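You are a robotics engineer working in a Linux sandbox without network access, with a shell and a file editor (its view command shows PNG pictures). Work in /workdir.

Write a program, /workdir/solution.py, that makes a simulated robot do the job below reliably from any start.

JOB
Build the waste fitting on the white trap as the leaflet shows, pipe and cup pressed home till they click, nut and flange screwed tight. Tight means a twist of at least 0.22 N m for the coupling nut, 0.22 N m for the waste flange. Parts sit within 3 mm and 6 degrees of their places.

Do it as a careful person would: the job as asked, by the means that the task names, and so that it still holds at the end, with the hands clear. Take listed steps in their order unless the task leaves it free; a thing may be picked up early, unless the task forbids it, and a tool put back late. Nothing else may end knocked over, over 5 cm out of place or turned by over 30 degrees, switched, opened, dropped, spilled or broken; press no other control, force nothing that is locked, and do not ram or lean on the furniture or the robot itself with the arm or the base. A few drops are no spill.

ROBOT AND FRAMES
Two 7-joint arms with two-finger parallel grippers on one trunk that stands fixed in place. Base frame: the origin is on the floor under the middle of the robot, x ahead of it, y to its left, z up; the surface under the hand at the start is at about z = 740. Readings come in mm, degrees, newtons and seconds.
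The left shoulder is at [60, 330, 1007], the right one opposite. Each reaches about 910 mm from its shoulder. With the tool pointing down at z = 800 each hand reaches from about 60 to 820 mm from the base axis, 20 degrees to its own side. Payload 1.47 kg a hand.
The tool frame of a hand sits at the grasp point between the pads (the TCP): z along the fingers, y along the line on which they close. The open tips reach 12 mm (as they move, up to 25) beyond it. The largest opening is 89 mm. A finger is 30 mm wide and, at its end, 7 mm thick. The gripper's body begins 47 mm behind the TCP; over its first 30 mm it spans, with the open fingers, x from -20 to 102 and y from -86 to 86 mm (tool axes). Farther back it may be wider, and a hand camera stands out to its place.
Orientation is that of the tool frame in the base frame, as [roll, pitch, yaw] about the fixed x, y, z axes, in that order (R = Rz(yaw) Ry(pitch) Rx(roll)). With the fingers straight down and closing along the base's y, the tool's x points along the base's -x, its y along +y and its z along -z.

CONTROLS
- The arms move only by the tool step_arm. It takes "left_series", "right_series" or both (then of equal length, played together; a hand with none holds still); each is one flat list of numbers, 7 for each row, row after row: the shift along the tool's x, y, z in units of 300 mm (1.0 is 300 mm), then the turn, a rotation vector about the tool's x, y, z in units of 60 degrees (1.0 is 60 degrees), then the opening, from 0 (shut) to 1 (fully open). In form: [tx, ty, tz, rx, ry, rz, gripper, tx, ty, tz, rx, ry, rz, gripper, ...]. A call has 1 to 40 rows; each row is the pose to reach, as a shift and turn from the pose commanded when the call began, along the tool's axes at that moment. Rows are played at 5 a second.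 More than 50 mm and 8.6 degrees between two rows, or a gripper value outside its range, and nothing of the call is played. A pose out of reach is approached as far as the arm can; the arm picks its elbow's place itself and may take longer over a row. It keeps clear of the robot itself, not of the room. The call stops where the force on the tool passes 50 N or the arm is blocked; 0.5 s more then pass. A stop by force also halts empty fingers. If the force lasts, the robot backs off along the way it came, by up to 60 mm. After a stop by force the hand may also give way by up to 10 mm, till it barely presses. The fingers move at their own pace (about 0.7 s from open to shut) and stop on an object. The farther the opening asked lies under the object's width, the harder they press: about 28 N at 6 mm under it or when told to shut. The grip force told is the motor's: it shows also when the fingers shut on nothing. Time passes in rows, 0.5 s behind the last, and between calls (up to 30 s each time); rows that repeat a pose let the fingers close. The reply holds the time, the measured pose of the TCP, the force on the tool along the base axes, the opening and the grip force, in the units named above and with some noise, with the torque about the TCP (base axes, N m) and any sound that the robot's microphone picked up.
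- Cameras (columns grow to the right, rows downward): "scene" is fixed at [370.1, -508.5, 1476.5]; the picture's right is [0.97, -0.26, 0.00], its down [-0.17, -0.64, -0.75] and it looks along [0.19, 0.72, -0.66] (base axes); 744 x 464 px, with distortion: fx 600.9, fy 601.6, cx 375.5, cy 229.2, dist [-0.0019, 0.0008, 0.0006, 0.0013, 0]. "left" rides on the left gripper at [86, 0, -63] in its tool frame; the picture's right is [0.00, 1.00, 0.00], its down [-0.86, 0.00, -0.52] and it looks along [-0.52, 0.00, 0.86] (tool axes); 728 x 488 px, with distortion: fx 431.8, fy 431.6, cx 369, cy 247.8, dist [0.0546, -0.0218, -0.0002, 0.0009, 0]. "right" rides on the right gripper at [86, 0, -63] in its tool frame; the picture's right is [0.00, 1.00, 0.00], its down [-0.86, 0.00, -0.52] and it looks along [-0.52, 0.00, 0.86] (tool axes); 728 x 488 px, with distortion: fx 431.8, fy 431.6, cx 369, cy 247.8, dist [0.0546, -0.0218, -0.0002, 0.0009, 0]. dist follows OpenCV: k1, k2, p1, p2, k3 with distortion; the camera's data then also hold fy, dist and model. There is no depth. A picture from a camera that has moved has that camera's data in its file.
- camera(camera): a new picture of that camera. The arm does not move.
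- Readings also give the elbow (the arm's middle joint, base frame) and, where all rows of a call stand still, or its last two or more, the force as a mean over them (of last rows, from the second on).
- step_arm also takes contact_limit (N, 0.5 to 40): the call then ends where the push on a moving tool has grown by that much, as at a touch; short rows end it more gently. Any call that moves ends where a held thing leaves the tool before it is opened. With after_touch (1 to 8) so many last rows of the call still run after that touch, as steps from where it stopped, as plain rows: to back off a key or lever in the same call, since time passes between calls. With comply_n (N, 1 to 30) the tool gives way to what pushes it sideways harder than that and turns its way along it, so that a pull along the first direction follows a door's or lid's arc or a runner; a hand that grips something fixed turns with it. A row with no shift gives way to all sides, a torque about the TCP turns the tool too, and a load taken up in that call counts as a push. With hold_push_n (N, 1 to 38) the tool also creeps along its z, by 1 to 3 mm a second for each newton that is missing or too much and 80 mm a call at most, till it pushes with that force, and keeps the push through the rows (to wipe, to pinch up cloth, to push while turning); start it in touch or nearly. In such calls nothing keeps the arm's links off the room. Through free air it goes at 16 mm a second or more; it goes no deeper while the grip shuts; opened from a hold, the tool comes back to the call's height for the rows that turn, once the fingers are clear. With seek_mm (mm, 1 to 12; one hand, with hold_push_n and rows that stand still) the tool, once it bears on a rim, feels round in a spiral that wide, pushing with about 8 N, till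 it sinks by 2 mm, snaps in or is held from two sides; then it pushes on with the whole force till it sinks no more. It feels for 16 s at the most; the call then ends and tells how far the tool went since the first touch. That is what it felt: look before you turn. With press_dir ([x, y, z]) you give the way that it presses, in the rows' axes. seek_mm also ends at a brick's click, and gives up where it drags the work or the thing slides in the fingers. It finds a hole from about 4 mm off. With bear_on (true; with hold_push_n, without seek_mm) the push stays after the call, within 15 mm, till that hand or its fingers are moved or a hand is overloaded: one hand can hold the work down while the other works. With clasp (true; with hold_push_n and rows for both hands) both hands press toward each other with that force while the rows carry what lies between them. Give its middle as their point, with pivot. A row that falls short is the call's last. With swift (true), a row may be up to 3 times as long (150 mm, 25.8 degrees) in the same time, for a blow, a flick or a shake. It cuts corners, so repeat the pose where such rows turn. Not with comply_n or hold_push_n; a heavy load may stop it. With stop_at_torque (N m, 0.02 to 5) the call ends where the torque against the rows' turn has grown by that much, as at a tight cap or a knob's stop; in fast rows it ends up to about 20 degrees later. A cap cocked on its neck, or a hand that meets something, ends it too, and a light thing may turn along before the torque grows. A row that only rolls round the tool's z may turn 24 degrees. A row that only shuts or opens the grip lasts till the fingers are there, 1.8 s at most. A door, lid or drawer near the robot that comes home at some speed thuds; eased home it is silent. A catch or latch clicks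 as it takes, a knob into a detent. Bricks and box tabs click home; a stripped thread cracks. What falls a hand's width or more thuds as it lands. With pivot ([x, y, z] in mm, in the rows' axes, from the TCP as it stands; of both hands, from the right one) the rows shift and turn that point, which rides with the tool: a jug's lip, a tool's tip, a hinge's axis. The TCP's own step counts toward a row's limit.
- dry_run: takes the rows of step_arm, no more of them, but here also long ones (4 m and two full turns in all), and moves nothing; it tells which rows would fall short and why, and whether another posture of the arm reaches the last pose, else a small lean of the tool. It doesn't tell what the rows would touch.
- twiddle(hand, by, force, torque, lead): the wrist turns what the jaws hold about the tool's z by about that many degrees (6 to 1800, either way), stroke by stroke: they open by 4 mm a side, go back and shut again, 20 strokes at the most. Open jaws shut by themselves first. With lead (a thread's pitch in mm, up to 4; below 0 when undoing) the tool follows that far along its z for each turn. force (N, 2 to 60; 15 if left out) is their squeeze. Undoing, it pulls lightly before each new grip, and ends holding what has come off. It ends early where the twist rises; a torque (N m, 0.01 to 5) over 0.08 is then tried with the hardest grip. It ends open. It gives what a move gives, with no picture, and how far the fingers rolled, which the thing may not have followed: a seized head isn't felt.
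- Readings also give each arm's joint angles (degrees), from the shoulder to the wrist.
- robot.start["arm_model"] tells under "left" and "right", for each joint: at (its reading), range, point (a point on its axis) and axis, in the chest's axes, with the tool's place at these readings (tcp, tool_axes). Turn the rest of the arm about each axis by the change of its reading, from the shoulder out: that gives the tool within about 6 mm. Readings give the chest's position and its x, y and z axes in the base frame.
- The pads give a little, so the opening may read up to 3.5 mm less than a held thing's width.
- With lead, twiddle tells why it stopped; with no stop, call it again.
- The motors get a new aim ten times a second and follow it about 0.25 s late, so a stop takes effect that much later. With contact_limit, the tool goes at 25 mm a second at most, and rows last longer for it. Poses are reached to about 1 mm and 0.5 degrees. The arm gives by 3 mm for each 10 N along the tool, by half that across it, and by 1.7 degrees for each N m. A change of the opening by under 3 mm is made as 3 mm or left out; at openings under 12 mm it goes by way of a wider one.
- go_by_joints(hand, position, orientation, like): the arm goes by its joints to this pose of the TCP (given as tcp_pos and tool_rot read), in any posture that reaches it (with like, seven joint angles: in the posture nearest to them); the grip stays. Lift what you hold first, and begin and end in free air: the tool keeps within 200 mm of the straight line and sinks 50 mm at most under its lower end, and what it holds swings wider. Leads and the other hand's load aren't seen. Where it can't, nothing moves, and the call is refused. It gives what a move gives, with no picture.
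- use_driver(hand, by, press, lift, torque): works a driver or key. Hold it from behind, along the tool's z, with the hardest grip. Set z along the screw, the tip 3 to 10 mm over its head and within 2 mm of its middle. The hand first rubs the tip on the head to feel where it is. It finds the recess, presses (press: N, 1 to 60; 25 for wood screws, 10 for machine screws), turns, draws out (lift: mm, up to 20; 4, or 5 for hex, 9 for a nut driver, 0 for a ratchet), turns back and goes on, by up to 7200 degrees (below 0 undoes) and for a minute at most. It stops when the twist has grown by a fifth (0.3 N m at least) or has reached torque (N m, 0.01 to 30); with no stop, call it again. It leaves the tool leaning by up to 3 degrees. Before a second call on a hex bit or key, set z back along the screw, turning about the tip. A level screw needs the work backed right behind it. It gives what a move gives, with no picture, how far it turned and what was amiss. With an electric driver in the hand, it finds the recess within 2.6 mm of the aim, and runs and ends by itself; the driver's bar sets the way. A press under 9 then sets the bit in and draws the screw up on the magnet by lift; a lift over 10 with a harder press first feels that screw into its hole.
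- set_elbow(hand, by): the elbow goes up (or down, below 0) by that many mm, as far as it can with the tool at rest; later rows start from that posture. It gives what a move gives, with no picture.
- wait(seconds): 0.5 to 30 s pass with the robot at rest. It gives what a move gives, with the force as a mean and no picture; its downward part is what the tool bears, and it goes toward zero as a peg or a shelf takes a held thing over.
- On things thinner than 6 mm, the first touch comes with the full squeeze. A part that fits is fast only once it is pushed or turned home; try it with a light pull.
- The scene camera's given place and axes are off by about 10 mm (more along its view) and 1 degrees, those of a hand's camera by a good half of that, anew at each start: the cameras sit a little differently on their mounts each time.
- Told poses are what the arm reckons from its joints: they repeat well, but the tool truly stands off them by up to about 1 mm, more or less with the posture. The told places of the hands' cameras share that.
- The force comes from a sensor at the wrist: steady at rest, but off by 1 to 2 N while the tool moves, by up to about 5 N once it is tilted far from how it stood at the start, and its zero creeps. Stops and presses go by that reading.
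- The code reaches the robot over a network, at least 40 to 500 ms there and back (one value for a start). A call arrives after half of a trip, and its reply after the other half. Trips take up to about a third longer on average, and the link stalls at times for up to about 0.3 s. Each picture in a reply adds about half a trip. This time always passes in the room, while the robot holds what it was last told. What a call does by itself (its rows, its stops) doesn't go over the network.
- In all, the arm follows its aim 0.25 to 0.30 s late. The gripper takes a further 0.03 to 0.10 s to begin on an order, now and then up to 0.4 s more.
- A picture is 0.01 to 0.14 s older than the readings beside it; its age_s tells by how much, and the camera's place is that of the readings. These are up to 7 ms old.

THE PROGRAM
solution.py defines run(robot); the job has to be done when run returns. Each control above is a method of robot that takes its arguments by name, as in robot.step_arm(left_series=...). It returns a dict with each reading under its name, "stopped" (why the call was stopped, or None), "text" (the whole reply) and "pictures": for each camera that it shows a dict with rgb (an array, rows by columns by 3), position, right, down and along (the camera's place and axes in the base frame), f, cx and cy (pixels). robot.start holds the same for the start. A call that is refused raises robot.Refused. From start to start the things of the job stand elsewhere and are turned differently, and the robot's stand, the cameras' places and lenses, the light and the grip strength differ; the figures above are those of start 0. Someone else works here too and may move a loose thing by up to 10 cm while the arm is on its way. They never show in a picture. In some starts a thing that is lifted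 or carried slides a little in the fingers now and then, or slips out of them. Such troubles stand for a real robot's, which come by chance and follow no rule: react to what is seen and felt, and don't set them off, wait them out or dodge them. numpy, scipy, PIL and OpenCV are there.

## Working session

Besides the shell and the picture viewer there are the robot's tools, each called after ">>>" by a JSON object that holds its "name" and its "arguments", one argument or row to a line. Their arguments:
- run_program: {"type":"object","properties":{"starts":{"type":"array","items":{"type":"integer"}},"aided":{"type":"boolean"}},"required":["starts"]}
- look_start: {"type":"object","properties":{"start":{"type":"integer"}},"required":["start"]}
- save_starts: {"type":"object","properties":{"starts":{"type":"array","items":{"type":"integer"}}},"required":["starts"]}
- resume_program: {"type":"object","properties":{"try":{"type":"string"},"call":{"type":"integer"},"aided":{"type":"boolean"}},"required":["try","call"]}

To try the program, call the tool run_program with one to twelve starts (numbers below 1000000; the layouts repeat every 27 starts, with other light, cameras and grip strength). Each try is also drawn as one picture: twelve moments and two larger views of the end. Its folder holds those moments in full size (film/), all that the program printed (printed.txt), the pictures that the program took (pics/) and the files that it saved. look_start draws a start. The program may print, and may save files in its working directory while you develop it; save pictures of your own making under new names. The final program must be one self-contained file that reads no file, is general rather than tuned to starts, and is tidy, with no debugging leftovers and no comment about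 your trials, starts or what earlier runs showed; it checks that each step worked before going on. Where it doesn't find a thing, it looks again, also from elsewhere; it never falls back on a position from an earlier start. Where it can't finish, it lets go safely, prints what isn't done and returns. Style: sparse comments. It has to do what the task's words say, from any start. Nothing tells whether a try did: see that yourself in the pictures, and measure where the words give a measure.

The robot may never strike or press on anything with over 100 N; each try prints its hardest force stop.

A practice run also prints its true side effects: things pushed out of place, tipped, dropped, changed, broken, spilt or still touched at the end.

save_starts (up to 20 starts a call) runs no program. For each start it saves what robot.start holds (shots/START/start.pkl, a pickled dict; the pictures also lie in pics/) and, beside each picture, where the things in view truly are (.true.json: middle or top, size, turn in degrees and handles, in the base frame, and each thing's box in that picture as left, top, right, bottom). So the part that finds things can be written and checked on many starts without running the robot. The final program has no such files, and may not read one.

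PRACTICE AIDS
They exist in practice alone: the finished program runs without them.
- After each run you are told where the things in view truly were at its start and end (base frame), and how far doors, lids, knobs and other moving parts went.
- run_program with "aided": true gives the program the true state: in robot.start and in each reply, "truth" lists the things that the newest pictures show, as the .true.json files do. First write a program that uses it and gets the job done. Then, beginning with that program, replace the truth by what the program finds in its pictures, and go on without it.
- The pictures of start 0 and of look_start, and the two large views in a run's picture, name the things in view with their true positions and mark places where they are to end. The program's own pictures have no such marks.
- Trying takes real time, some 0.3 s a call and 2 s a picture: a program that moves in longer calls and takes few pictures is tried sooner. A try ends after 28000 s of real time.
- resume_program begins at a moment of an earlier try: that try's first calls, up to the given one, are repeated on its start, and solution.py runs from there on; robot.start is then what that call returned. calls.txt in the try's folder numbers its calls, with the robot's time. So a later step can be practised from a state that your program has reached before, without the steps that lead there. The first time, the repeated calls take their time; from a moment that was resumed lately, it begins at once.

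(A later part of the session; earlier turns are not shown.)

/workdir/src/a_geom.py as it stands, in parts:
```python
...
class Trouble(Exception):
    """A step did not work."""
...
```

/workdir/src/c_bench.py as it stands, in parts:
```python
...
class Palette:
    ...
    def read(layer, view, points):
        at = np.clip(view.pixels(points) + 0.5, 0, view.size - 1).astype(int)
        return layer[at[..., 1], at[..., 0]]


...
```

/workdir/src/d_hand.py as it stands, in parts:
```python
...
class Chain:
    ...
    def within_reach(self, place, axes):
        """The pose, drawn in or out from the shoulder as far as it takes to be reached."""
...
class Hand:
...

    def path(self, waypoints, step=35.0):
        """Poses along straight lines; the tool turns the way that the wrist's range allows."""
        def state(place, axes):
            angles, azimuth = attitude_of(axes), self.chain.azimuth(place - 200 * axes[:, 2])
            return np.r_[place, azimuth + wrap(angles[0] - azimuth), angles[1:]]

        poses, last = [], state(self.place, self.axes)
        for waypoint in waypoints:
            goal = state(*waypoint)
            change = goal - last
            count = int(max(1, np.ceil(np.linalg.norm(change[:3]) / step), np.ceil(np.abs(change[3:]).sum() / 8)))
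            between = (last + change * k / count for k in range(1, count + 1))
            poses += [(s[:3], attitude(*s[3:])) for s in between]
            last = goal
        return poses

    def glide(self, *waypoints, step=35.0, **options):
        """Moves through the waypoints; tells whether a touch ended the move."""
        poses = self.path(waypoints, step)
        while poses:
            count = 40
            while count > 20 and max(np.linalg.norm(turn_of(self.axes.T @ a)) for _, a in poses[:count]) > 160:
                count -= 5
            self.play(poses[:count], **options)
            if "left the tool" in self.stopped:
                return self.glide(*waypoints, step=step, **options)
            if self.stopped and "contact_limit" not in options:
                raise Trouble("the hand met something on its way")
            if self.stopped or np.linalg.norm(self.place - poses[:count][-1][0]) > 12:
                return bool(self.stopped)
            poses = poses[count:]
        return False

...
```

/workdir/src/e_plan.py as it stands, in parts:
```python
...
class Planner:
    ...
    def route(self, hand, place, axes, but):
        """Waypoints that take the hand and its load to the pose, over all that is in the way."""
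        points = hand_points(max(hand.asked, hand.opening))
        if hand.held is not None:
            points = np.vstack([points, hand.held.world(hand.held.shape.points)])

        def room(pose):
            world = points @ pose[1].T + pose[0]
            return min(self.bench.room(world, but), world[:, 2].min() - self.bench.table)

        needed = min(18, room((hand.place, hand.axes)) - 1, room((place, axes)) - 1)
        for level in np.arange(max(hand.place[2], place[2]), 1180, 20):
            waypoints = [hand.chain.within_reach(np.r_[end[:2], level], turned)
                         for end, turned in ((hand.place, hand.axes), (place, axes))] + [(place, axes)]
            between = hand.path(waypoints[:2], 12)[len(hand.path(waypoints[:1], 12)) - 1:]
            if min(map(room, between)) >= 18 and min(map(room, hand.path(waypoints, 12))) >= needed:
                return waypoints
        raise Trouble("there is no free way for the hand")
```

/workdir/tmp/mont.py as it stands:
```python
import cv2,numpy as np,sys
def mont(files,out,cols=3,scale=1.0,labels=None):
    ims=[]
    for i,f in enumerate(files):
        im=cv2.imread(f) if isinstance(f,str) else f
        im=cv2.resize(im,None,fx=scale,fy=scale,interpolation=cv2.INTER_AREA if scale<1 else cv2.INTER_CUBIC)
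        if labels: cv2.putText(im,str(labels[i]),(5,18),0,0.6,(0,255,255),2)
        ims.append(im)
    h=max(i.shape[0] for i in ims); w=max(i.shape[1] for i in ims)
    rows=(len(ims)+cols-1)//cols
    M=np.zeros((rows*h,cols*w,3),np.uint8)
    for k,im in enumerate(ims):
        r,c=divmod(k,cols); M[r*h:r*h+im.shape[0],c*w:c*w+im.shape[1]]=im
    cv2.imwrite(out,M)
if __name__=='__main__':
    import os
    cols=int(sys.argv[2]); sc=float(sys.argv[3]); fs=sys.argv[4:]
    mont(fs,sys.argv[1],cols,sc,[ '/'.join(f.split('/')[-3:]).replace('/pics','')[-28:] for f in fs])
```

```bash
cd /workdir && cat src/b_view.py && cat src/c_bench.py
```

```text
# ---------------------------------------------------------------- pictures

class View:
    """One picture with its camera; mount is the camera's offset from its told place (mm, degrees)."""

    def __init__(self, picture, mount=np.zeros(6), hand=None):
        self.image = cv2.GaussianBlur(np.asarray(picture["rgb"], np.float32), (0, 0), 0.7)
        self.size = np.array(self.image.shape[1::-1])
        self.focal = np.array([picture["f"], picture.get("fy", picture["f"])], float)
        self.centre = np.array([picture["cx"], picture["cy"]], float)
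        self.dist = np.array(picture.get("dist", np.zeros(5)), float)
        u, _, v = np.linalg.svd(np.array([picture["right"], picture["down"], picture["along"]], float).T)
        self.told = np.array(picture["position"], float), u @ v
        self.hand, self.palette = hand, None
        self.remount(mount)
        dx, dy = (cv2.Sobel(self.image, cv2.CV_32F, *order) / 8 for order in ((1, 0), (0, 1)))
        self.tensor = np.dstack([(dx * dx).sum(2), 2 * (dx * dy).sum(2), (dy * dy).sum(2)])
        self.noise = float(np.sqrt(np.median(self.tensor[..., 0]))) + 0.3

    def remount(self, mount):
        place, axes = self.told
        self.eye, self.axes = place + axes @ mount[:3], axes @ turn(mount[3:])
        return self

    def pixels(self, points):
        q = (points - self.eye) @ self.axes
        depth = np.maximum(q[..., 2], 1.0)
        x, y = np.clip(q[..., 0] / depth, -1.4, 1.4), np.clip(q[..., 1] / depth, -1.4, 1.4)
        k1, k2, p1, p2, k3 = self.dist
        r = x * x + y * y
        gain = 1 + r * (k1 + r * (k2 + r * k3))
        bent = np.stack([x * gain + 2 * p1 * x * y + p2 * (r + 2 * x * x),
                         y * gain + 2 * p2 * x * y + p1 * (r + 2 * y * y)], -1)
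        return bent * self.focal + self.centre

    def on_level(self, pixels, z):
        """Where the rays through these pixels meet the level z."""
        flat = (np.asarray(pixels, float).reshape(-1, 1, 2) - self.centre) / self.focal
        rays = np.c_[cv2.undistortPoints(flat, np.eye(3), self.dist)[:, 0], np.ones(len(flat))] @ self.axes.T
        return self.eye + rays * ((z - self.eye[2]) / np.minimum(rays[:, 2], -0.05))[:, None]

    def shows(self, points, others=()):
        """Which points are inside the picture and behind neither the fingers nor the other things."""
        pixels = self.pixels(points)
        shown = ((pixels > 4) & (pixels < self.size - 5)).all(1)
        for other in others:
            shown &= ~other.shape.hides(other.own(points), other.own(self.eye))
        if self.hand is not None:
            place, axes, opening = self.hand
            start, end = (points - place) @ axes, (self.eye - place) @ axes
            for side in (1, -1):
                box = np.array([[-16.5, side * (opening / 2 + 0.3), -60],
                                [16.5, side * (opening / 2 + 15), tip_reach(opening) + 1.5]])
                cuts = (box[:, None] - start) / (end - start + 1e-9)
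                shown &= np.maximum(cuts.min(0).max(1), 0) > cuts.max(0).min(1)
        return shown

    def colours(self, pixels):
        pixels = np.asarray(pixels, np.float32)
        rows = pixels.reshape(len(pixels), -1, 2)
        found = cv2.remap(self.image, rows, None, cv2.INTER_LINEAR, borderMode=cv2.BORDER_REPLICATE)
        return found.reshape(pixels.shape[:-1] + (3,))

    def outline(self, thing, others=()):
        """The thing's edge points that show, in its own frame, with their tangents and signs."""
        eye = thing.own(self.eye)
        points, tangents, signs = thing.shape.edges(eye)
        shown = ~thing.shape.hides(points, eye) & self.shows(thing.world(points), others)
        return points[shown], tangents[shown], signs[shown]

    def normals(self, thing, points, tangents):
        pixels = self.pixels(thing.world(points))
        along = unit(self.pixels(thing.world(points + 0.1 * tangents)) - pixels)
        return pixels, along[:, ::-1] * [-1, 1]

    def nearest_edges(self, pixels, normals, signs, reach):
        """For each pixel: how far along its normal the likeliest edge lies, and how clear that is (0 to 1)."""
        steps = np.arange(-reach - 1, reach + 1.01, 0.5)
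        line = pixels[:, None] + normals[:, None] * steps[:, None]
        aside = (normals[:, ::-1] * [1.3, -1.3])[:, None]
        profile = (self.colours(line) + self.colours(line + aside) + self.colours(line - aside)) / 3
        change = profile[:, 2:] - profile[:, :-2]
        slope = np.linalg.norm(change, axis=2) * (change.sum(2) * signs[:, None] >= 0)
        before, here, after = slope[:, :-2], slope[:, 1:-1], slope[:, 2:]
        merit = np.sqrt(here) * ((here >= before) & (here > after)) * np.exp(-(steps[2:-2] / reach) ** 2)
        best = np.arange(len(pixels)), merit.argmax(1)
        bend = np.minimum(before[best] - 2 * here[best] + after[best], -1e-6)
        offset = steps[2:-2][best[1]] + np.clip(0.25 * (before[best] - after[best]) / bend, -0.5, 0.5)
        return offset, np.clip(here[best] / self.noise / 3 - 0.5, 0, 1) * (merit[best] > 0)

    def slide(self, thing, shifts, others=()):
        """Tries the thing at these shifts; gives it where its outline fits best, and the fit (0 to 1)."""
        points, tangents, _ = self.outline(thing, others)
        if len(points) < 25:
            return thing, 0.0
        every = max(1, len(points) // 110)
        points, tangents = points[::every], tangents[::every]
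        nx, ny = self.normals(thing, points, tangents)[1].T
        at = np.clip(self.pixels(thing.world(points) + shifts[:, None]) + 0.5, 0, self.size - 1).astype(int)
        tensor = self.tensor[at[..., 1], at[..., 0]]
        across = tensor[..., 0] * nx * nx + tensor[..., 1] * nx * ny + tensor[..., 2] * ny * ny
        total = tensor[..., 0] + tensor[..., 2]
        fits = ((2 * across - total) / (total + (4 * self.noise) ** 2)).mean(1)
        return thing.moved(shifts[fits.argmax()]), float(fits.max())

    def fit(self, thing, slack, basis=np.eye(3), others=(), reaches=(4, 3, 2, 2)):
        """Draws the thing onto the picture's edges. slack: how far it may shift (mm) and turn (degrees)
        along and about the basis. Gives it with the share of its outline that was found."""
        slack, total = np.asarray(slack, float), np.zeros(6)
        support = 0.0
        for reach in reaches:
            points, tangents, signs = self.outline(thing, others)
            if len(points) < 25:
                return thing, 0.0
            pixels, normals = self.normals(thing, points, tangents)
            offset, clear = self.nearest_edges(pixels, normals, signs, reach)
            world = thing.world(points)
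            pull = np.stack([((self.pixels(world + 0.1 * e) - pixels) * normals).sum(1) * 10 for e in np.eye(3)], 1)
            rates = np.c_[pull @ basis, np.radians(np.cross(world - thing.middle, pull)) @ basis] * slack
            step = np.zeros(6)
            for _ in range(5):
                weight = 0.3 * clear / (1 + ((offset - rates @ step) / (0.3 * reach)) ** 2)
                step = np.linalg.solve(rates.T * weight @ rates + np.eye(6), rates.T @ (weight * offset) - total)
            total += step
            thing = thing.moved(basis @ (step * slack)[:3], turn(basis @ (step * slack)[3:]))
            support = float(np.mean(clear * np.exp(-((offset - rates @ step) / 1.2) ** 2)))
        return thing, support


def lattice(step, *spans, basis=np.eye(3)):
    """Shifts on a grid, up to the spans either way along the basis."""
    lines = [np.arange(-(span // step), span // step + 1) * step for span in spans]
    return np.stack(np.meshgrid(*lines), -1).reshape(-1, len(spans)) @ basis[:, :len(spans)].T


def calibrate(views, trap):
    """Finds a hand camera's mount and the trap's pose from several views of the trap."""
    matches = []
    for view in views:
        seen = view.slide(trap, lattice(1.5, 18, 18))[0]
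        seen, support = view.fit(seen, [10, 10, 10, 1, 1, 3], reaches=(6, 5, 4, 3, 2, 2))
        if support > 0.35:
            points, tangents, signs = view.outline(seen)
            pixels, normals = view.normals(seen, points, tangents)
            offset, clear = view.nearest_edges(pixels, normals, signs, 2)
            good = clear > 0.4
            matches.append((view, points[good], (pixels + normals * offset[:, None])[good], normals[good]))
    if len(matches) < 3:
        raise Trouble("the trap does not show clearly")

    def placed(x):
        return trap.moved(x[6:9], turn(UP * x[9]))

    def misfit(x):
        return np.concatenate([((view.remount(x[:6]).pixels(placed(x).world(points)) - pixels) * normals).sum(1)
                               for view, points, pixels, normals in matches])

    x = np.zeros(10)
    prior = np.diag(np.array([6, 6, 6, 0.5, 0.5, 0.5, 50, 50, 1, 20]) ** -2.0)
    for spread in (50, 10, 3, 1, 0.7, 0.7):
        errors = misfit(x)
        rates = np.stack([(misfit(x + 0.01 * e) - errors) * 100 for e in np.eye(10)], 1)
        weighted = rates.T * (0.1 / (1 + (errors / spread) ** 2))
        x -= np.linalg.solve(weighted @ rates + prior, weighted @ errors + prior @ x)
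    if np.median(np.abs(misfit(x))) > 0.9:
        raise Trouble("the views of the trap disagree")
    return x[:6], placed(x)


# ---------------------------------------------------------------- the bench

OUTLET = Shape([(0, 20), (17, 20), (17, 44), (24, 44), (24, 64), (17, 64), (17, 112), (0, 112)], [(17, 112, 0)])
SIDE_TILT = {"pipe": 90, "seal": 90, "nut": 90, "cup": 78, "gasket": 90, "flange": 63, "plug": 76}
LEAFLET_SLOPE, LEAFLET_WIDTH = 1.55, 410


def resting(name, spot, tilt=0.0, toward=0.0):
    return Thing(SHAPES[name], spot, turn(heading(toward + 90) * tilt)).put_on(spot)


class Palette:
    """Sorts a view's pixels into table, blue plate, red and things."""

    def __init__(self, view):
        smooth = np.log(cv2.GaussianBlur(view.image, (0, 0), 0.9) + 4)
        tint = smooth[..., [0, 2]] - smooth[..., 1:2]
        green = tint[::4, ::4][tint[::4, ::4].sum(2) < -0.2]
        table = np.median(green, 0) if len(green) > 100 else np.array([-0.22, -0.15])
        away = np.linalg.norm(tint - table, axis=2) / np.linalg.norm(table)
        light = np.exp(smooth[..., 1])
        bare = (away < 0.3).astype(np.float32)
        total, weight = (cv2.blur(layer, (121, 121)) for layer in (bare * light, bare))
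        self.light = light / ((total + 1e-3 * np.median(light)) / (weight + 1e-3))
        self.red = tint[..., 0] - table[0] > 0.65
        self.blue = (tint[..., 1] - tint[..., 0]) - (table[1] - table[0]) > 0.11
        self.blue &= tint[..., 1] - table[1] > 0.2
        self.things = ((away > 0.58) | (self.light < 0.42)) & ~self.blue

    @staticmethod
    def read(layer, view, points):
        at = np.clip(view.pixels(points) + 0.5, 0, view.size - 1).astype(int)
        return layer[at[..., 1], at[..., 0]]


def palette(view):
    if view.palette is None:
        view.palette = Palette(view)
    return view.palette


def patches(view, layer, z, others=(), cell=2.5):
    """The connected patches of a pixel layer, each as its points on the level z, largest first."""
    corners = view.on_level([[0, 0], [view.size[0], 0], [0, view.size[1]], view.size], z)[:, :2]
    low, high = np.maximum(corners.min(0), [200, -750]), np.minimum(corners.max(0), [1000, 750])
    if (high - low).min() < 4 * cell:
        return []
    x, y = np.meshgrid(np.arange(low[0], high[0], cell), np.arange(low[1], high[1], cell))
    points = np.dstack([x, y, np.full_like(x, z)])
    marked = Palette.read(layer, view, points)
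    marked[marked] = view.shows(points[marked])
    for other in others:
        behind = np.zeros_like(marked)
        behind[marked] = other.shape.hides(other.own(points[marked]), other.own(view.eye))
        marked &= cv2.dilate(behind.astype(np.uint8), np.ones((5, 5), np.uint8)) == 0
    count, labels = cv2.connectedComponents(cv2.dilate(marked.astype(np.uint8), np.ones((2, 2), np.uint8)))
    sizes = np.bincount(labels[marked], minlength=count) * cell ** 2
    return [points[marked & (labels == k)] for k in np.argsort(-sizes) if k and sizes[k] > 130]


def band_shows(view, pipe):
    """Whether the pipe's black band is at the end where this pose has it."""
    def shade(height):
        points = circle(16.2, height, 36)[0]
        points = pipe.world(points[(points * unit(pipe.own(view.eye) - points) * [1, 1, 0]).sum(1) > 4])
        points = points[view.shows(points)]
        return np.median(view.colours(view.pixels(points))[:, 1]) if len(points) > 2 else np.nan

    here, there = (min(shade(h + d) for d in (-1, 0, 1)) / shade(beside) for h, beside in ((64.2, 58), (7.8, 14)))
    return here < 0.75 if np.isnan(there) else there > 0.88 if np.isnan(here) else here < there - 0.1


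def likeness(view, name, thing, others=()):
    """How well the colours in and around the thing's silhouette suit this part (0 to 1)."""
    colours = palette(view)
    span = int(np.hypot(thing.shape.radius, thing.shape.height / 2)) + 12
    gaze = unit(thing.middle - view.eye)
    side = 2 * (span // 2) + 1
    points = thing.middle + 45 * gaze + lattice(2, span, span, basis=swing(UP, gaze)) * (
        1 + 45 / np.linalg.norm(thing.middle - view.eye))
    covered = thing.shape.hides(thing.own(points), thing.own(view.eye)).reshape(side, side).astype(np.uint8)
    near, far = (cv2.dilate(covered, np.ones((k, k), np.uint8)).ravel() > 0 for k in (3, 7))
    shown = view.shows(points - 45 * unit(points - view.eye), others)
    inside, around = (covered.ravel() > 0) & shown, far & ~near & shown
    if inside.sum() < 0.45 * covered.sum() or around.sum() < 10:
        return 0.0
    filled = Palette.read(colours.things, view, points[inside]).mean()
    spilled = Palette.read(colours.things, view, points[around]).mean()
    red = Palette.read(colours.red, view, points[inside]).mean()
    light = np.percentile(Palette.read(colours.light, view, points[inside]), [40, 85])
    if name == "seal":
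        suits = red > 0.35
    elif name == "gasket":
        suits = red < 0.2 and light[0] < 0.62
    else:
        suits = red < 0.2 and light[1] > (0.95 if name in ("pipe", "nut") else 0.55)
    if name == "pipe" and not band_shows(view, thing):
        suits = False
    return suits * min(1.0, filled / 0.7) * (1 - 0.8 * spilled)


class Bench:
    """What is known of the table, the trap, the leaflet and the parts."""

    def __init__(self):
        self.table = 740.0
        self.trap = None
        self.leaflet = None
        self.loose = {}
        self.built = {}

    def fixed(self):
        outlet = Thing(OUTLET, self.trap.at(45), swing(UP, self.trap.axes[:, 0]))
        return [self.trap, outlet, *self.built.values()]

    def find_trap(self, views):
        best = 0.35
        for view in views:
            blue = patches(view, palette(view).blue, self.table + 5)
            for first in blue[:2]:
                plate = np.vstack([p for p in blue if np.linalg.norm(p.mean(0) - first.mean(0)) < 130])
                (x, y), (wide, long), tilt = cv2.minAreaRect(plate[:, :2].astype(np.float32))
                if min(wide, long) < 85 or max(wide, long) > 175:
                    continue
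                tries = [Thing(TRAP, [x, y, self.table], turn(UP * (tilt + d))) for d in (0, 90)]
                trap = max((view.slide(t, lattice(1.5, 24, 24)) for t in tries), key=lambda found: found[1])[0]
                trap, support = view.fit(trap, [10, 10, 5, 0.01, 0.01, 5], reaches=(5, 4, 3, 2))
                ends = trap.world(np.array([[[s * d, 0, 55] for d in (75, 85, 95)] for s in (1, -1)]))
                if support > best and view.shows(ends.reshape(-1, 3)).all():
                    ahead, behind = Palette.read(palette(view).things, view, ends).mean(1)
                    best = support
                    self.trap = trap.moved([0, 0, self.table - trap.foot[2]], turn(UP * 180 * (behind > ahead)))
        return self.trap is not None

    def find_leaflet(self, views):
        """Finds the line along which the leaflet's stand meets the table."""
        front = []
        for view in views:
            for patch in patches(view, palette(view).things, self.table, self.fixed()):
                if len(patch) > 900 and patch[:, 0].mean() > self.trap.foot[0] + 130:
                    patch = patch[np.argsort(patch[:, 0])]
                    front.append(patch[np.unique(patch[:, 1], return_index=True)[1]])
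        if not front:
            return False
        front = np.vstack(front)
        lines = [(np.abs((front - point) @ heading(a)) < 5, a) for a in range(-30, 31) for point in front[::15]]
        on_line, toward = max(lines, key=lambda line: line[0].sum())
        axes = turn(UP * toward)
        ahead, aside, _ = (front[on_line] @ axes).T
        ends = np.percentile(aside, [1, 99])
        self.leaflet = axes, np.median(ahead) - 2, ends + np.array([-1, 1]) * max(8, LEAFLET_WIDTH - np.ptp(ends))
        return True

    def from_leaflet(self, points):
        axes, front, (right, left) = self.leaflet
        ahead, aside, z = (points @ axes).T
        over = (z - self.table - LEAFLET_SLOPE * (ahead - front)) / np.hypot(1, LEAFLET_SLOPE)
        return np.maximum(over, np.maximum(right - aside, aside - left))

    def ground(self, point):
        on_plate = (np.abs(self.trap.own(point))[:2] < [55, 70]).all()
        return np.r_[point[:2], self.table + 5 * on_plate]

    def room(self, points, but=None):
        """How near the points come to anything that stands on the table."""
        things = self.fixed() + [thing for name, thing in self.loose.items() if name != but]
        from_trap = np.abs(self.trap.own(points))
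        return min(*(thing.shape.gap(thing.own(points)) for thing in things), self.from_leaflet(points).min(),
                   *((from_trap - box).max(1).min() for box in ([55, 70, 5], [12, 53, 32])))

    def sight(self, view, name, guess, span, others=()):
        """Fits a part that rests near the guess; gives it with a score."""
        scale = np.linalg.norm(guess.middle - view.eye) / view.focal[0]
        thing, rough = view.slide(guess, lattice(max(1.0, 2 * scale, span / 12), span, span), others)
        if rough < 0.18:
            return thing, 0.0
        thing = thing.put_on(self.ground(thing.middle))
        thing, support = view.fit(thing, [5, 5, 0.4, 0.4, 0.4, 10 if guess.lying else 0.01], others=others,
                                  reaches=(5, 4, 3, 2, 2) if guess.lying or scale < 0.5 else (3, 2, 2))
        return thing, support * likeness(view, name, thing, others) if support > 0.25 else 0.0

    def seeds(self, view):
        found = []
        for patch in patches(view, palette(view).things, self.table + 15, self.fixed()):
            if self.leaflet:
                patch = patch[self.from_leaflet(patch - 15 * UP) > 6]
            while 20 < len(patch) < 1500:
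                middle = (patch.min(0) + patch.max(0)) / 2
                if np.ptp(patch, axis=0).max() > 95:
                    middle = patch[np.linalg.norm(patch - patch[0], axis=1) < 55].mean(0)
                found.append(self.ground(middle))
                rest = patch[np.linalg.norm(patch - middle, axis=1) > 44]
                patch = rest if len(rest) < len(patch) else rest[:0]
        return found

    def sightings(self, view, names, upset):
        """Every (score, name, thing) that the view offers; the upset parts are tried in all poses."""
        found, others = [], self.fixed()
        for seed in self.seeds(view):
            for name in names:
                poses = [(0, 0), (180, 0)] if name in upset else [(0, 0)] * (name != "pipe")
                if name in upset or name == "pipe":
                    poses += [(SIDE_TILT[name], toward) for toward in range(0, 360, 15)]
                rough = [view.slide(resting(name, seed, *pose), lattice(2, 12, 12) if pose[0] % 180
                                    else lattice(1.5, 18, 18), others) for pose in poses]
                rough.sort(key=lambda entry: -entry[1])
                for guess, fit in rough[:4]:
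                    thing, score = self.sight(view, name, guess, 3, others) if fit > 0.15 else (guess, 0)
                    if score > 0.25:
                        found.append((score, name, thing))
        return found

    def update(self, views, upset=()):
        """Finds the loose parts anew in these views; those out of view stay where they were last seen."""
        names = [name for name in SHAPES if name not in self.built]
        found = [sighting for view in views for sighting in self.sightings(view, names, upset)]
        for name, thing in self.loose.items():
            if not any(view.shows(thing.world(thing.shape.points), self.fixed()).mean() > 0.9 for view in views):
                found.append((0.55, name, thing))
        spots = []
        for score, name, thing in sorted(found, key=lambda sighting: -sighting[0]):
            near = [best for middle, best in spots if np.linalg.norm((middle - thing.middle)[:2]) < 26]
            if near:
                near[0].setdefault(name, (score, thing))
            else:
                spots.append((thing.middle, {name: (score, thing)}))
        scores = np.array([[best.get(name, [0])[0] for name in names] for _, best in spots]).reshape(-1, len(names))
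        self.loose = {names[k]: spots[spot][1][names[k]][1]
                      for spot, k in zip(*linear_sum_assignment(-scores ** 2)) if scores[spot, k] > 0.4}
```

```bash
cd /workdir && cat tmp/x_log.py && cat tmp/dev.py && cat tmp/build.sh
```

```text
# ---- dev logging
np.set_printoptions(precision=1, suppress=True, linewidth=200)
STATE = {'name': None, 'truth': {}, 'clock': 0}
def log(*a): print('%4d' % STATE['clock'], *a)
_note = Hand.note
def _loud(self, reply):
    STATE['clock'] = reply['clock']
    extra = [l for l in reply['text'].split('\n') if not l.startswith(('left_', 'right_', 'chest', 'clock', 'left joints', 'right joints')) and 'as much as was asked' not in l]
    if extra and reply['clock'] > 0: log('  >>', [e.split('; the commanded')[0][:200] for e in extra])
    return _note(self, reply)
Hand.note = _loud
def _look(self):
    reply = self.robot.camera(camera=self.side)
    STATE['truth'] = {t['name'].split()[-1]: t for t in reply.get('truth') or []}
    return View(reply['pictures'][self.side], self.mount, (self.place, self.axes, self.opening))
Hand.look = _look
def vs_truth(thing):
    t = STATE['truth'].get(STATE['name'])
    return '' if t is None or thing is None else 'err %s tilt %.0f/%s' % (thing.middle - t['centre'], angle_between(thing.axis, UP), t['tilt'])
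def wrapm(cls, fn, before=None, after=None):
    old = getattr(cls, fn)
    def new(self, *a, **k):
        if before: before(self, *a, **k)
        r = old(self, *a, **k)
        if after: after(self, r, *a, **k)
        return r
    setattr(cls, fn, new)
_fit = View.fit
def _fit2(self, *a, **k):
    r = _fit(self, *a, **k); STATE.setdefault('sup', []).append(round(r[1], 2)); return r
View.fit = _fit2
def tell(h): return '%s %s %s w%.1f F%s' % (h.side[0], h.place, attitude_of(h.axes).round(), h.opening, h.force)
wrapm(Job, 'fit', lambda j, n: (STATE.update(name=n), log('==', n)))
wrapm(Job, 'calibrate', after=lambda j, r, h: log('calib', h.side, h.mount, h.trap.foot))
wrapm(Bench, 'update', after=lambda b, r, *a: log('loose', ' '.join('%s(%d,%d%s)' % (n, *t.middle[:2], '' if t.upright else ',t%.0f b%.0f' % (angle_between(t.axis, UP), bearing(t.axis))) for n, t in b.loose.items())))
wrapm(Job, 'take', lambda j, n, g: log('take', g.hand.side, g.place, attitude_of(g.axes).round(), 'effort %.0f' % g.effort))
wrapm(Job, 'check_load', lambda j, h: STATE.update(was=h.held), lambda j, r, h: log('  load', h.held.middle - STATE['was'].middle, 'turn %.1f' % angle_between(h.held.axis, STATE['was'].axis), STATE['sup'][-2:], 'w', h.opening, vs_truth(h.load)))
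wrapm(Job, 'on_stack', after=lambda j, r, h, n: log('  stack', r and r.foot - h.trap.foot, STATE['sup'][-1], vs_truth(r)))
wrapm(Job, 'let_go', lambda j, h, n: log('  let go', tell(h), h.held and h.load.foot - h.trap.foot))
wrapm(Job, 'lay_down', lambda j, h, n, *a, **k: log('lay down'))
wrapm(Hand, 'push', after=lambda h, r, f, *a, **k: f > 2 and log('  push', f, k or '', 'tips', h.tips - h.trap.foot, 'w', h.opening, h.force))
wrapm(Hand, 'repose', lambda h, *a: STATE['clock'] > 10 and log('  repose', h.joints.round()))
import sys,glob,time,json,pickle; sys.path.insert(0,'/workdir/tmp')
exec(''.join(open(f).read() for f in sorted(glob.glob('/workdir/src/[a-z]_*.py'))))
from cam0 import load
from mont import mont
np.set_printoptions(precision=2,suppress=True,linewidth=170)
CAM=np.array([[0,1,0],[-.8559,0,-.5172],[-.5172,0,.8559]]).T
def V(f,m=np.zeros(6),w=88.8):
    p=load(f); v=View(p,m)
    if 'scene' not in f:
        R=v.told[1]@CAM.T; v.hand=(v.told[0]-R@[86,0,-63.5],R,w)
    return v
def TR(s):
    T={}
    for f in glob.glob(f'/workdir/shots/{s%27}/pics/*.true.json'):
        for t in json.load(open(f))['things']:
            if ' ' in t['name']: T[t['name'].split()[1]]=t
    return T
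def draw(v,things,others=(),sc=1):
    im=cv2.resize(np.clip(v.image[...,::-1]*1.2,0,255).astype('u1'),None,fx=sc,fy=sc)
    for t in things:
        for p in (v.pixels(t.world(v.outline(t,others)[0]))+.5)*sc-.5: cv2.circle(im,(int(round(p[0])),int(round(p[1]))),0 if sc==1 else 1,(0,255,255),-1)
    return im
#!/bin/bash
cd /workdir; cat src/[a-z]_*.py "$@" > solution.py; python3 -m py_compile solution.py
```

```bash
cd /workdir && python3 - <<'EOF'
import re
p='src/d_hand.py'; s=open(p).read()
s=s.replace('''    def path(self, waypoints, step=35.0):
        """Poses along straight lines; the tool turns the way that the wrist's range allows."""''','''    def path(self, start, waypoints, step=35.0):
        """Poses along straight lines; the tool turns the way that the wrist's range allows."""''')
s=s.replace("poses, last = [], state(self.place, self.axes)","poses, last = [], state(*start)")
s=s.replace("poses = self.path(waypoints, step)","poses = self.path((self.place, self.axes), waypoints, step)")
open(p,'w').write(s)
p='src/e_plan.py'; s=open(p).read()
old=s[s.index("        needed = min(18, room((hand.place"):s.index('        raise Trouble("there is no free way')]
new='''        start, goal = (hand.place, hand.axes), (place, axes)
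        needed = min(18, room(start) - 1, room(goal) - 1)
        for level in np.arange(max(hand.place[2], place[2]), 1180, 20):
            first, last = (hand.chain.within_reach(np.r_[end[:2], level], turned) for end, turned in (start, goal))
            across = [hand.chain.within_reach(*pose) for pose in hand.path(first, [last])[2:-1:3]] + [last]
            waypoints = [first, *across, goal]
            if (min(map(room, hand.path(first, across, 12))) >= 18
                    and min(map(room, hand.path(start, waypoints, 12))) >= needed):
                return waypoints
'''
s=s.replace(old,new)
open(p,'w').write(s)
EOF
tmp/build.sh tmp/x_log.py; tail -30 runs/031_start20/calls.txt | cut -c1-200; cat runs/031_start20/printed.txt | cut -c1-220 | head -60
```

```text
40 88.9 s step_arm
41 89.8 s step_arm
42 91.5 s step_arm
43 93.0 s step_arm
44 94.6 s step_arm
45 94.8 s camera
46 102.0 s step_arm
47 104.7 s step_arm
48 105.0 s camera
49 106.1 s step_arm
50 107.0 s step_arm
51 107.2 s camera
52 108.3 s step_arm
53 109.3 s step_arm
54 110.2 s step_arm
55 111.1 s step_arm
56 112.0 s step_arm
57 116.8 s step_arm
58 118.4 s step_arm
59 120.1 s step_arm
60 122.5 s step_arm
61 124.2 s step_arm
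62 125.6 s go_by_joints
63 127.7 s step_arm
64 129.5 s step_arm
65 130.4 s go_by_joints
66 132.0 s step_arm
67 133.0 s step_arm
68 133.9 s go_by_joints
69 135.6 s step_arm
  47 calib left [-2.5  3.9 -4.2 -0.2 -0.2 -0. ] [649.9  -0.3 740.1]
  66 calib right [ 0.2 -4.7  1.6  0.4 -0.2  0.2] [649.8  -0.3 739.5]
  66 loose seal(586,210) pipe(470,89,t90 b-66) gasket(639,-144) nut(604,343) cup(660,134) flange(698,-243) plug(507,-13)
  66 == pipe
  66 take right [480.7  66.8 770. ] [114.  45.  -0.] effort 141
  79   repose [  9.  52.  41.  56. -32.  81. -97.]
  94   load [-0.5  0.2  0.4] turn 0.8 [0.86, 0.86] w 31.6 err [-0.4 -0.3 -0.1] tilt 91/90
 104   load [ 0.1 -0.2  0.3] turn 0.3 [0.81, 0.81] w 31.6 err [ 0.1  0.9 -0.3] tilt 0/1
 107   load [ 0.1  0.1 -0.2] turn 0.2 [0.78, 0.78] w 31.6 err [-0.4  0.9 -0.5] tilt 1/1
 116   let go r [654.3 -15.1 868.4] [-74. -46.   0.] w31.6 F[0.3 0.5 0.3] [ 0.3 -0.1 68. ]
 122   >> ['right hand out of reach, approached as far as the arm can: row 6 (row 6: the arm is stretched; short by 2.0 mm and 6.0 degrees)']
 124   repose [ 24.  56. -20.  44.  49.  98.  62.]
 127   >> ['right hand out of reach, approached as far as the arm can: row 3 (row 3: the arm is stretched; short by 3.0 mm and 3.0 degrees)']
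 129   repose [16. 54.  3. 46. 26. 96. 61.]
 132   >> ['right hand out of reach, approached as far as the arm can: row 4 (row 4: the arm is stretched; short by 5.0 mm and 7.0 degrees)']
 133   repose [18. 53.  3. 46. 21. 98. 55.]
 135   >> ['right hand out of reach, approached as far as the arm can: row 4 (row 4: the arm is stretched; short by 4.0 mm and 3.0 degrees)']
pipe TROUBLE the hand does not get to its place
```

>>> {"name": "run_program", "arguments": {
  "starts": [20,8],
  "aided": true
}}

```text
start 20: the program ran to its end; ended at 228 s after 123 calls; force stops 0; side effects: wa seal is still touched; picture: runs/032_start20/film.png
truly, at the start (base frame, mm): pipe seal middle [589.0, 211.0, 744.0], turned -100.0 degrees; waste gasket middle [640.0, -144.0, 744.0], turned 56.0 degrees; basin plug middle [508.0, -13.0, 755.0], turned -4.0 degrees; tail pipe middle [470.0, 90.0, 756.0], turned 143.0 degrees; coupling nut middle [604.0, 343.0, 751.0], turned 110.0 degrees; waste cup middle [660.0, 135.0, 762.0], turned -164.0 degrees; waste flange middle [697.0, -243.0, 754.0], turned 139.0 degrees
truly, at the end (base frame, mm): pipe seal middle [658.0, 21.0, 912.0], turned -75.0 degrees; waste gasket middle [640.0, -144.0, 744.0], turned 56.0 degrees; basin plug middle [508.0, -13.0, 755.0], turned -4.0 degrees; tail pipe middle [650.0, 0.0, 842.0], turned 133.0 degrees; coupling nut middle [604.0, 343.0, 751.0], turned 110.0 degrees; waste cup middle [660.0, 135.0, 762.0], turned -164.0 degrees; waste flange middle [697.0, -243.0, 754.0], turned 139.0 degrees; leaflet middle [936.0, -19.0, 873.0], turned -94.0 degrees
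  49 calib left [-2.6  3.9 -3.9 -0.2 -0.2  0. ] [650.   -0.4 740. ]
  51   repose [ 43.  52. -29.  51.  22.  81. 102.]
  71 calib right [-0.1 -4.6  1.2  0.4 -0.2  0.2] [649.7  -0.5 739.8]
  71 loose seal(585,209) pipe(470,89,t90 b-66) gasket(638,-142) nut(604,342) cup(660,134) flange(698,-244) plug(507,-13)
  71 == pipe
  71 take right [480.7  66.9 770.2] [114.  45.  -0.] effort 141
  83   repose [  9.  53.  41.  55. -31.  82. -97.]
  98   load [0.2 0.1 0.2] turn 0.9 [0.87, 0.88] w 31.3 err [-0.3 -0.2 -0.4] tilt 90/90
 103   load [-0.  -0.6  0.8] turn 0.2 [0.8, 0.81] w 31.3 err [-0.4 -0.7  0.3] tilt 0/0
 109   load [-0.1  0.6 -0.4] turn 0.5 [0.81, 0.8] w 31.3 err [ 0.6 -0.5  0.9] tilt 0/0
 116   let go r [638.9  11.  869.1] [133. -45.  -1.] w31.3 F[ 0.6 -0.6  1. ] [-0.1  0.4 68. ]
 125   stack [-0.7  0.2 65.4] 0.7 err [-1.3 -0.3 -1.8] tilt 1/0
 134   push 12  tips [  1.3   0.4 139.4] w 20.7 [-1.  -0.7 12.6]
 136   push 20  tips [  1.    0.4 139.3] w 21.2 [-0.5 -0.9 20.1]
 139   >> ['heard: snap']
 139   push 28  tips [  0.8  -0.4 138. ] w 21.6 [ 0.2 -0.5 27.9]
 141   push 28  tips [  0.9  -0.6 138. ] w 21.6 [ 0.6 -0.3 28.1]
 146   stack [ 0.3  0.5 64.8] 0.72 err [-0.6 -0.5 -1.4] tilt 1/0
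 146 == seal
 146 take left [582.2 196.5 767.2] [-15.  -0.   0.] effort 7
 165   load [-0.5  0.  -0. ] turn 0.4 [0.75, 0.76] w 11.6 err [-0.5  0.3 -0.3] tilt 0/0
 169   load [-0.3 -0.3 -0.1] turn 0.2 [0.77, 0.77] w 11.6 err [-0.7  0.8 -0.5] tilt 0/0
 173   load [-0.2  0.1 -0.3] turn 0.2 [0.77, 0.77] w 11.6 err [-0.6  0.6 -0.5] tilt 1/0
 180   push 6  tips [ -8.  -11.7 138.6] w 11.6 [-0.9  0.4  6.1]
 181   let go l [641.6 -12.  903.5] [-38.   1.   0.] w11.6 F[ 2.2 -1.2  1.6] [ -0.1   0.  136.3]
 189   stack [-0.8  0.1 90. ] 0.54 err [-25.6 -45.3 -91. ] tilt 2/3
 202   push 12  tips [  1.6   0.9 119. ] w 34.9 [-2.3  2.8  9.5]
 205   push 12  tips [  1.8   1.3 118. ] w 36.0 [-1.1  1.3 11.7]
 207   push 12  tips [  1.7   1.5 117.6] w 36.4 [ 0.1 -0.5 12.4]
 209   push 20  tips [  2.1   1.9 116.6] w 38.1 [-1.2  0.5 19.3]
 212   push 20  tips [  1.9   2.4 116. ] w 38.4 [ 0.5  0.1 19.7]
 215   push 28  tips [  2.3   3.  114.6] w 40.8 [ 0.4  0.4 27.1]
 217   push 28  tips [  2.2   3.1 114.1] w 41.1 [-0.4  0.3 28.4]
 219   push 35  tips [  2.1   3.5 113.7] w 41.1 [ 2.3 -0.6 34.1]
 222   push 38  tips [  2.1   3.6 113.6] w 41.1 [ 2.4 -0.6 37.2]
 224   push 38  tips [  2.    3.6 113.4] w 41.1 [ 2.8 -0.6 37.2]
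seal TROUBLE it does not go home

start 8: the program ran to its end; ended at 699 s after 346 calls; force stops 0; side effects: none; picture: runs/032_start8/film.png
truly, at the start (base frame, mm): pipe seal middle [680.0, -43.0, 744.0], turned -177.0 degrees; waste gasket middle [401.0, -64.0, 744.0], turned 22.0 degrees; basin plug middle [478.0, 103.0, 755.0], turned 108.0 degrees; tail pipe middle [668.0, 343.0, 756.0], turned 76.0 degrees; coupling nut middle [572.0, 280.0, 751.0], turned 167.0 degrees; waste cup middle [368.0, 38.0, 762.0], turned -33.0 degrees; waste flange middle [795.0, -257.0, 754.0], turned -97.0 degrees; leaflet middle [887.0, 98.0, 873.0], turned -93.0 degrees
truly, at the end (base frame, mm): waste gasket middle [600.0, 50.0, 908.0], turned 36.0 degrees; tail pipe middle [600.0, 50.0, 842.0], turned -105.0 degrees; coupling nut middle [600.0, 50.0, 833.0], turned 129.0 degrees; waste cup middle [600.0, 50.0, 886.0], turned -23.0 degrees
/0
 466   push 12  tips [  0.8  -0.3 169.6] w 39.7 [ 0.3 -0.2 11.1]
 468   push 20  tips [  1.2  -0.6 169.2] w 38.1 [ 0.  -0.4 20.1]
 471   >> ['heard: snap']
 471   push 28  tips [  0.7  -0.9 168. ] w 38.9 [ 0.9  0.  27.1]
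 473   push 28  tips [  0.8  -0.7 168. ] w 38.9 [ 0.  -0.4 28.4]
 477   stack [  0.1  -0.2 123.9] 0.8 err [-0.1  0.1 -0.2] tilt 0/0
 477 == gasket
 477 take left [418.  -47.5 766.9] [-45.  -0.   0.] effort 6
 492   load [-0.5  0.  -0.1] turn 0.6 [0.67, 0.67] w 9.2 err [-0.3  0.5 -0.5] tilt 1/0
 496   load [ 0.2  0.4 -0.2] turn 0.2 [0.76, 0.76] w 9.2 err [-0.9  0.5 -0.8] tilt 0/1
 501   load [-0.2 -0.4  0.2] turn 0.1 [0.73, 0.73] w 9.2 err [-0.3  0.5 -0.2] tilt 0/1
 506   push 6  tips [ 11.9  20.2 168.8] w 9.2 [-0.7  0.6  6.9]
 507   let go l [611.4  70.8 933.1] [-28.   0.  -0.] w9.2 F[ 0.4 -0.1  2.9] [  0.3   0.  166.6]
 514   stack [  0.1   0.  166.8] 0.75 err [-0.1  0.3 -0.3] tilt 0/0
 523   push 12  tips [  0.7  -0.8 172.5] w 48.3 [-1.2  0.6 10.6]
 526   push 12  tips [  0.5  -0.7 172.5] w 48.9 [ 0.7  0.2 11.6]
 531   stack [  0.3   0.3 163.6] 0.87 err [ 0.2  0.6 -0.5] tilt 0/0
 531 == flange
 531 take right [ 794.  -256.5  771.5] [ 0. 10.  0.] effort 35
 551   load [ 0.1 -0.2 -0.3] turn 0.2 [0.68, 0.69] w 58.9 err [-1.2  0.3 -0. ] tilt 0/0
 555   load [-0.1  0.4  0.3] turn 0.1 [0.64, 0.64] w 58.9 err [-1.   0.5 -0.7] tilt 1/1
 561   load [ 0.1 -0.4 -0.2] turn 0.2 [0.71, 0.71] w 58.9 err [-0.3  0.3 -0.5] tilt 1/1
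 570   push 6  tips [  1.6   1.2 169.8] w 58.9 [ 0.6 -1.6  5.2]
 571   let go r [598.5  48.9 930.2] [41. 10.  0.] w58.9 F[ 2.9 -0.2  2.6] [ -0.3  -0.2 158.1]
 577   stack [ -0.2  -0.3 157.8] 0.87 err [-0.6  0.  -0.5] tilt 0/0
 654   >> ['fingers rolled: 1080.0', 'strokes: 8', 'stopped: the twist at the wrist rose to the torque asked for']
 659   stack [  0.1  -0.1 152. ] 0.88 err [-0.4  0.2 -0.4] tilt 0/0
 659 == plug
 659 take right [478.3 103.9 778.5] [45. -0.  0.] effort 5
 672   load [-0.5 -0.   0.6] turn 0.8 [0.62, 0.53] w 39.2 err [-0.8 -0.4 -1. ] tilt 1/0
 675   load [-0.4 -0.2  0.2] turn 0.4 [0.62, 0.55] w 39.2 err [-1.  -0.1 -0.9] tilt 0/1
 679   load [-0.6 -0.  -0. ] turn 0.3 [0.68, 0.7] w 39.2 err [-1.5 -1.  -1.3] tilt 0/1
 687   push 6  tips [  0.5  -0.7 180.9] w 39.2 [-1.  -0.9  2.4]
 688   let go r [599.9  49.4 944.5] [38.  1. -0.] w39.2 F[0.1 0.  0.5] [ -0.6  -1.3 165.1]
 693   stack [ -0.1  -0.9 159.4] 0.84 err [-0.3 -0.5 -1.5] tilt 1/0
 694   stack [  0.4  -0.9 159.9] 0.83 err [ 0.2 -0.5 -0.9] tilt 0/0
done
```

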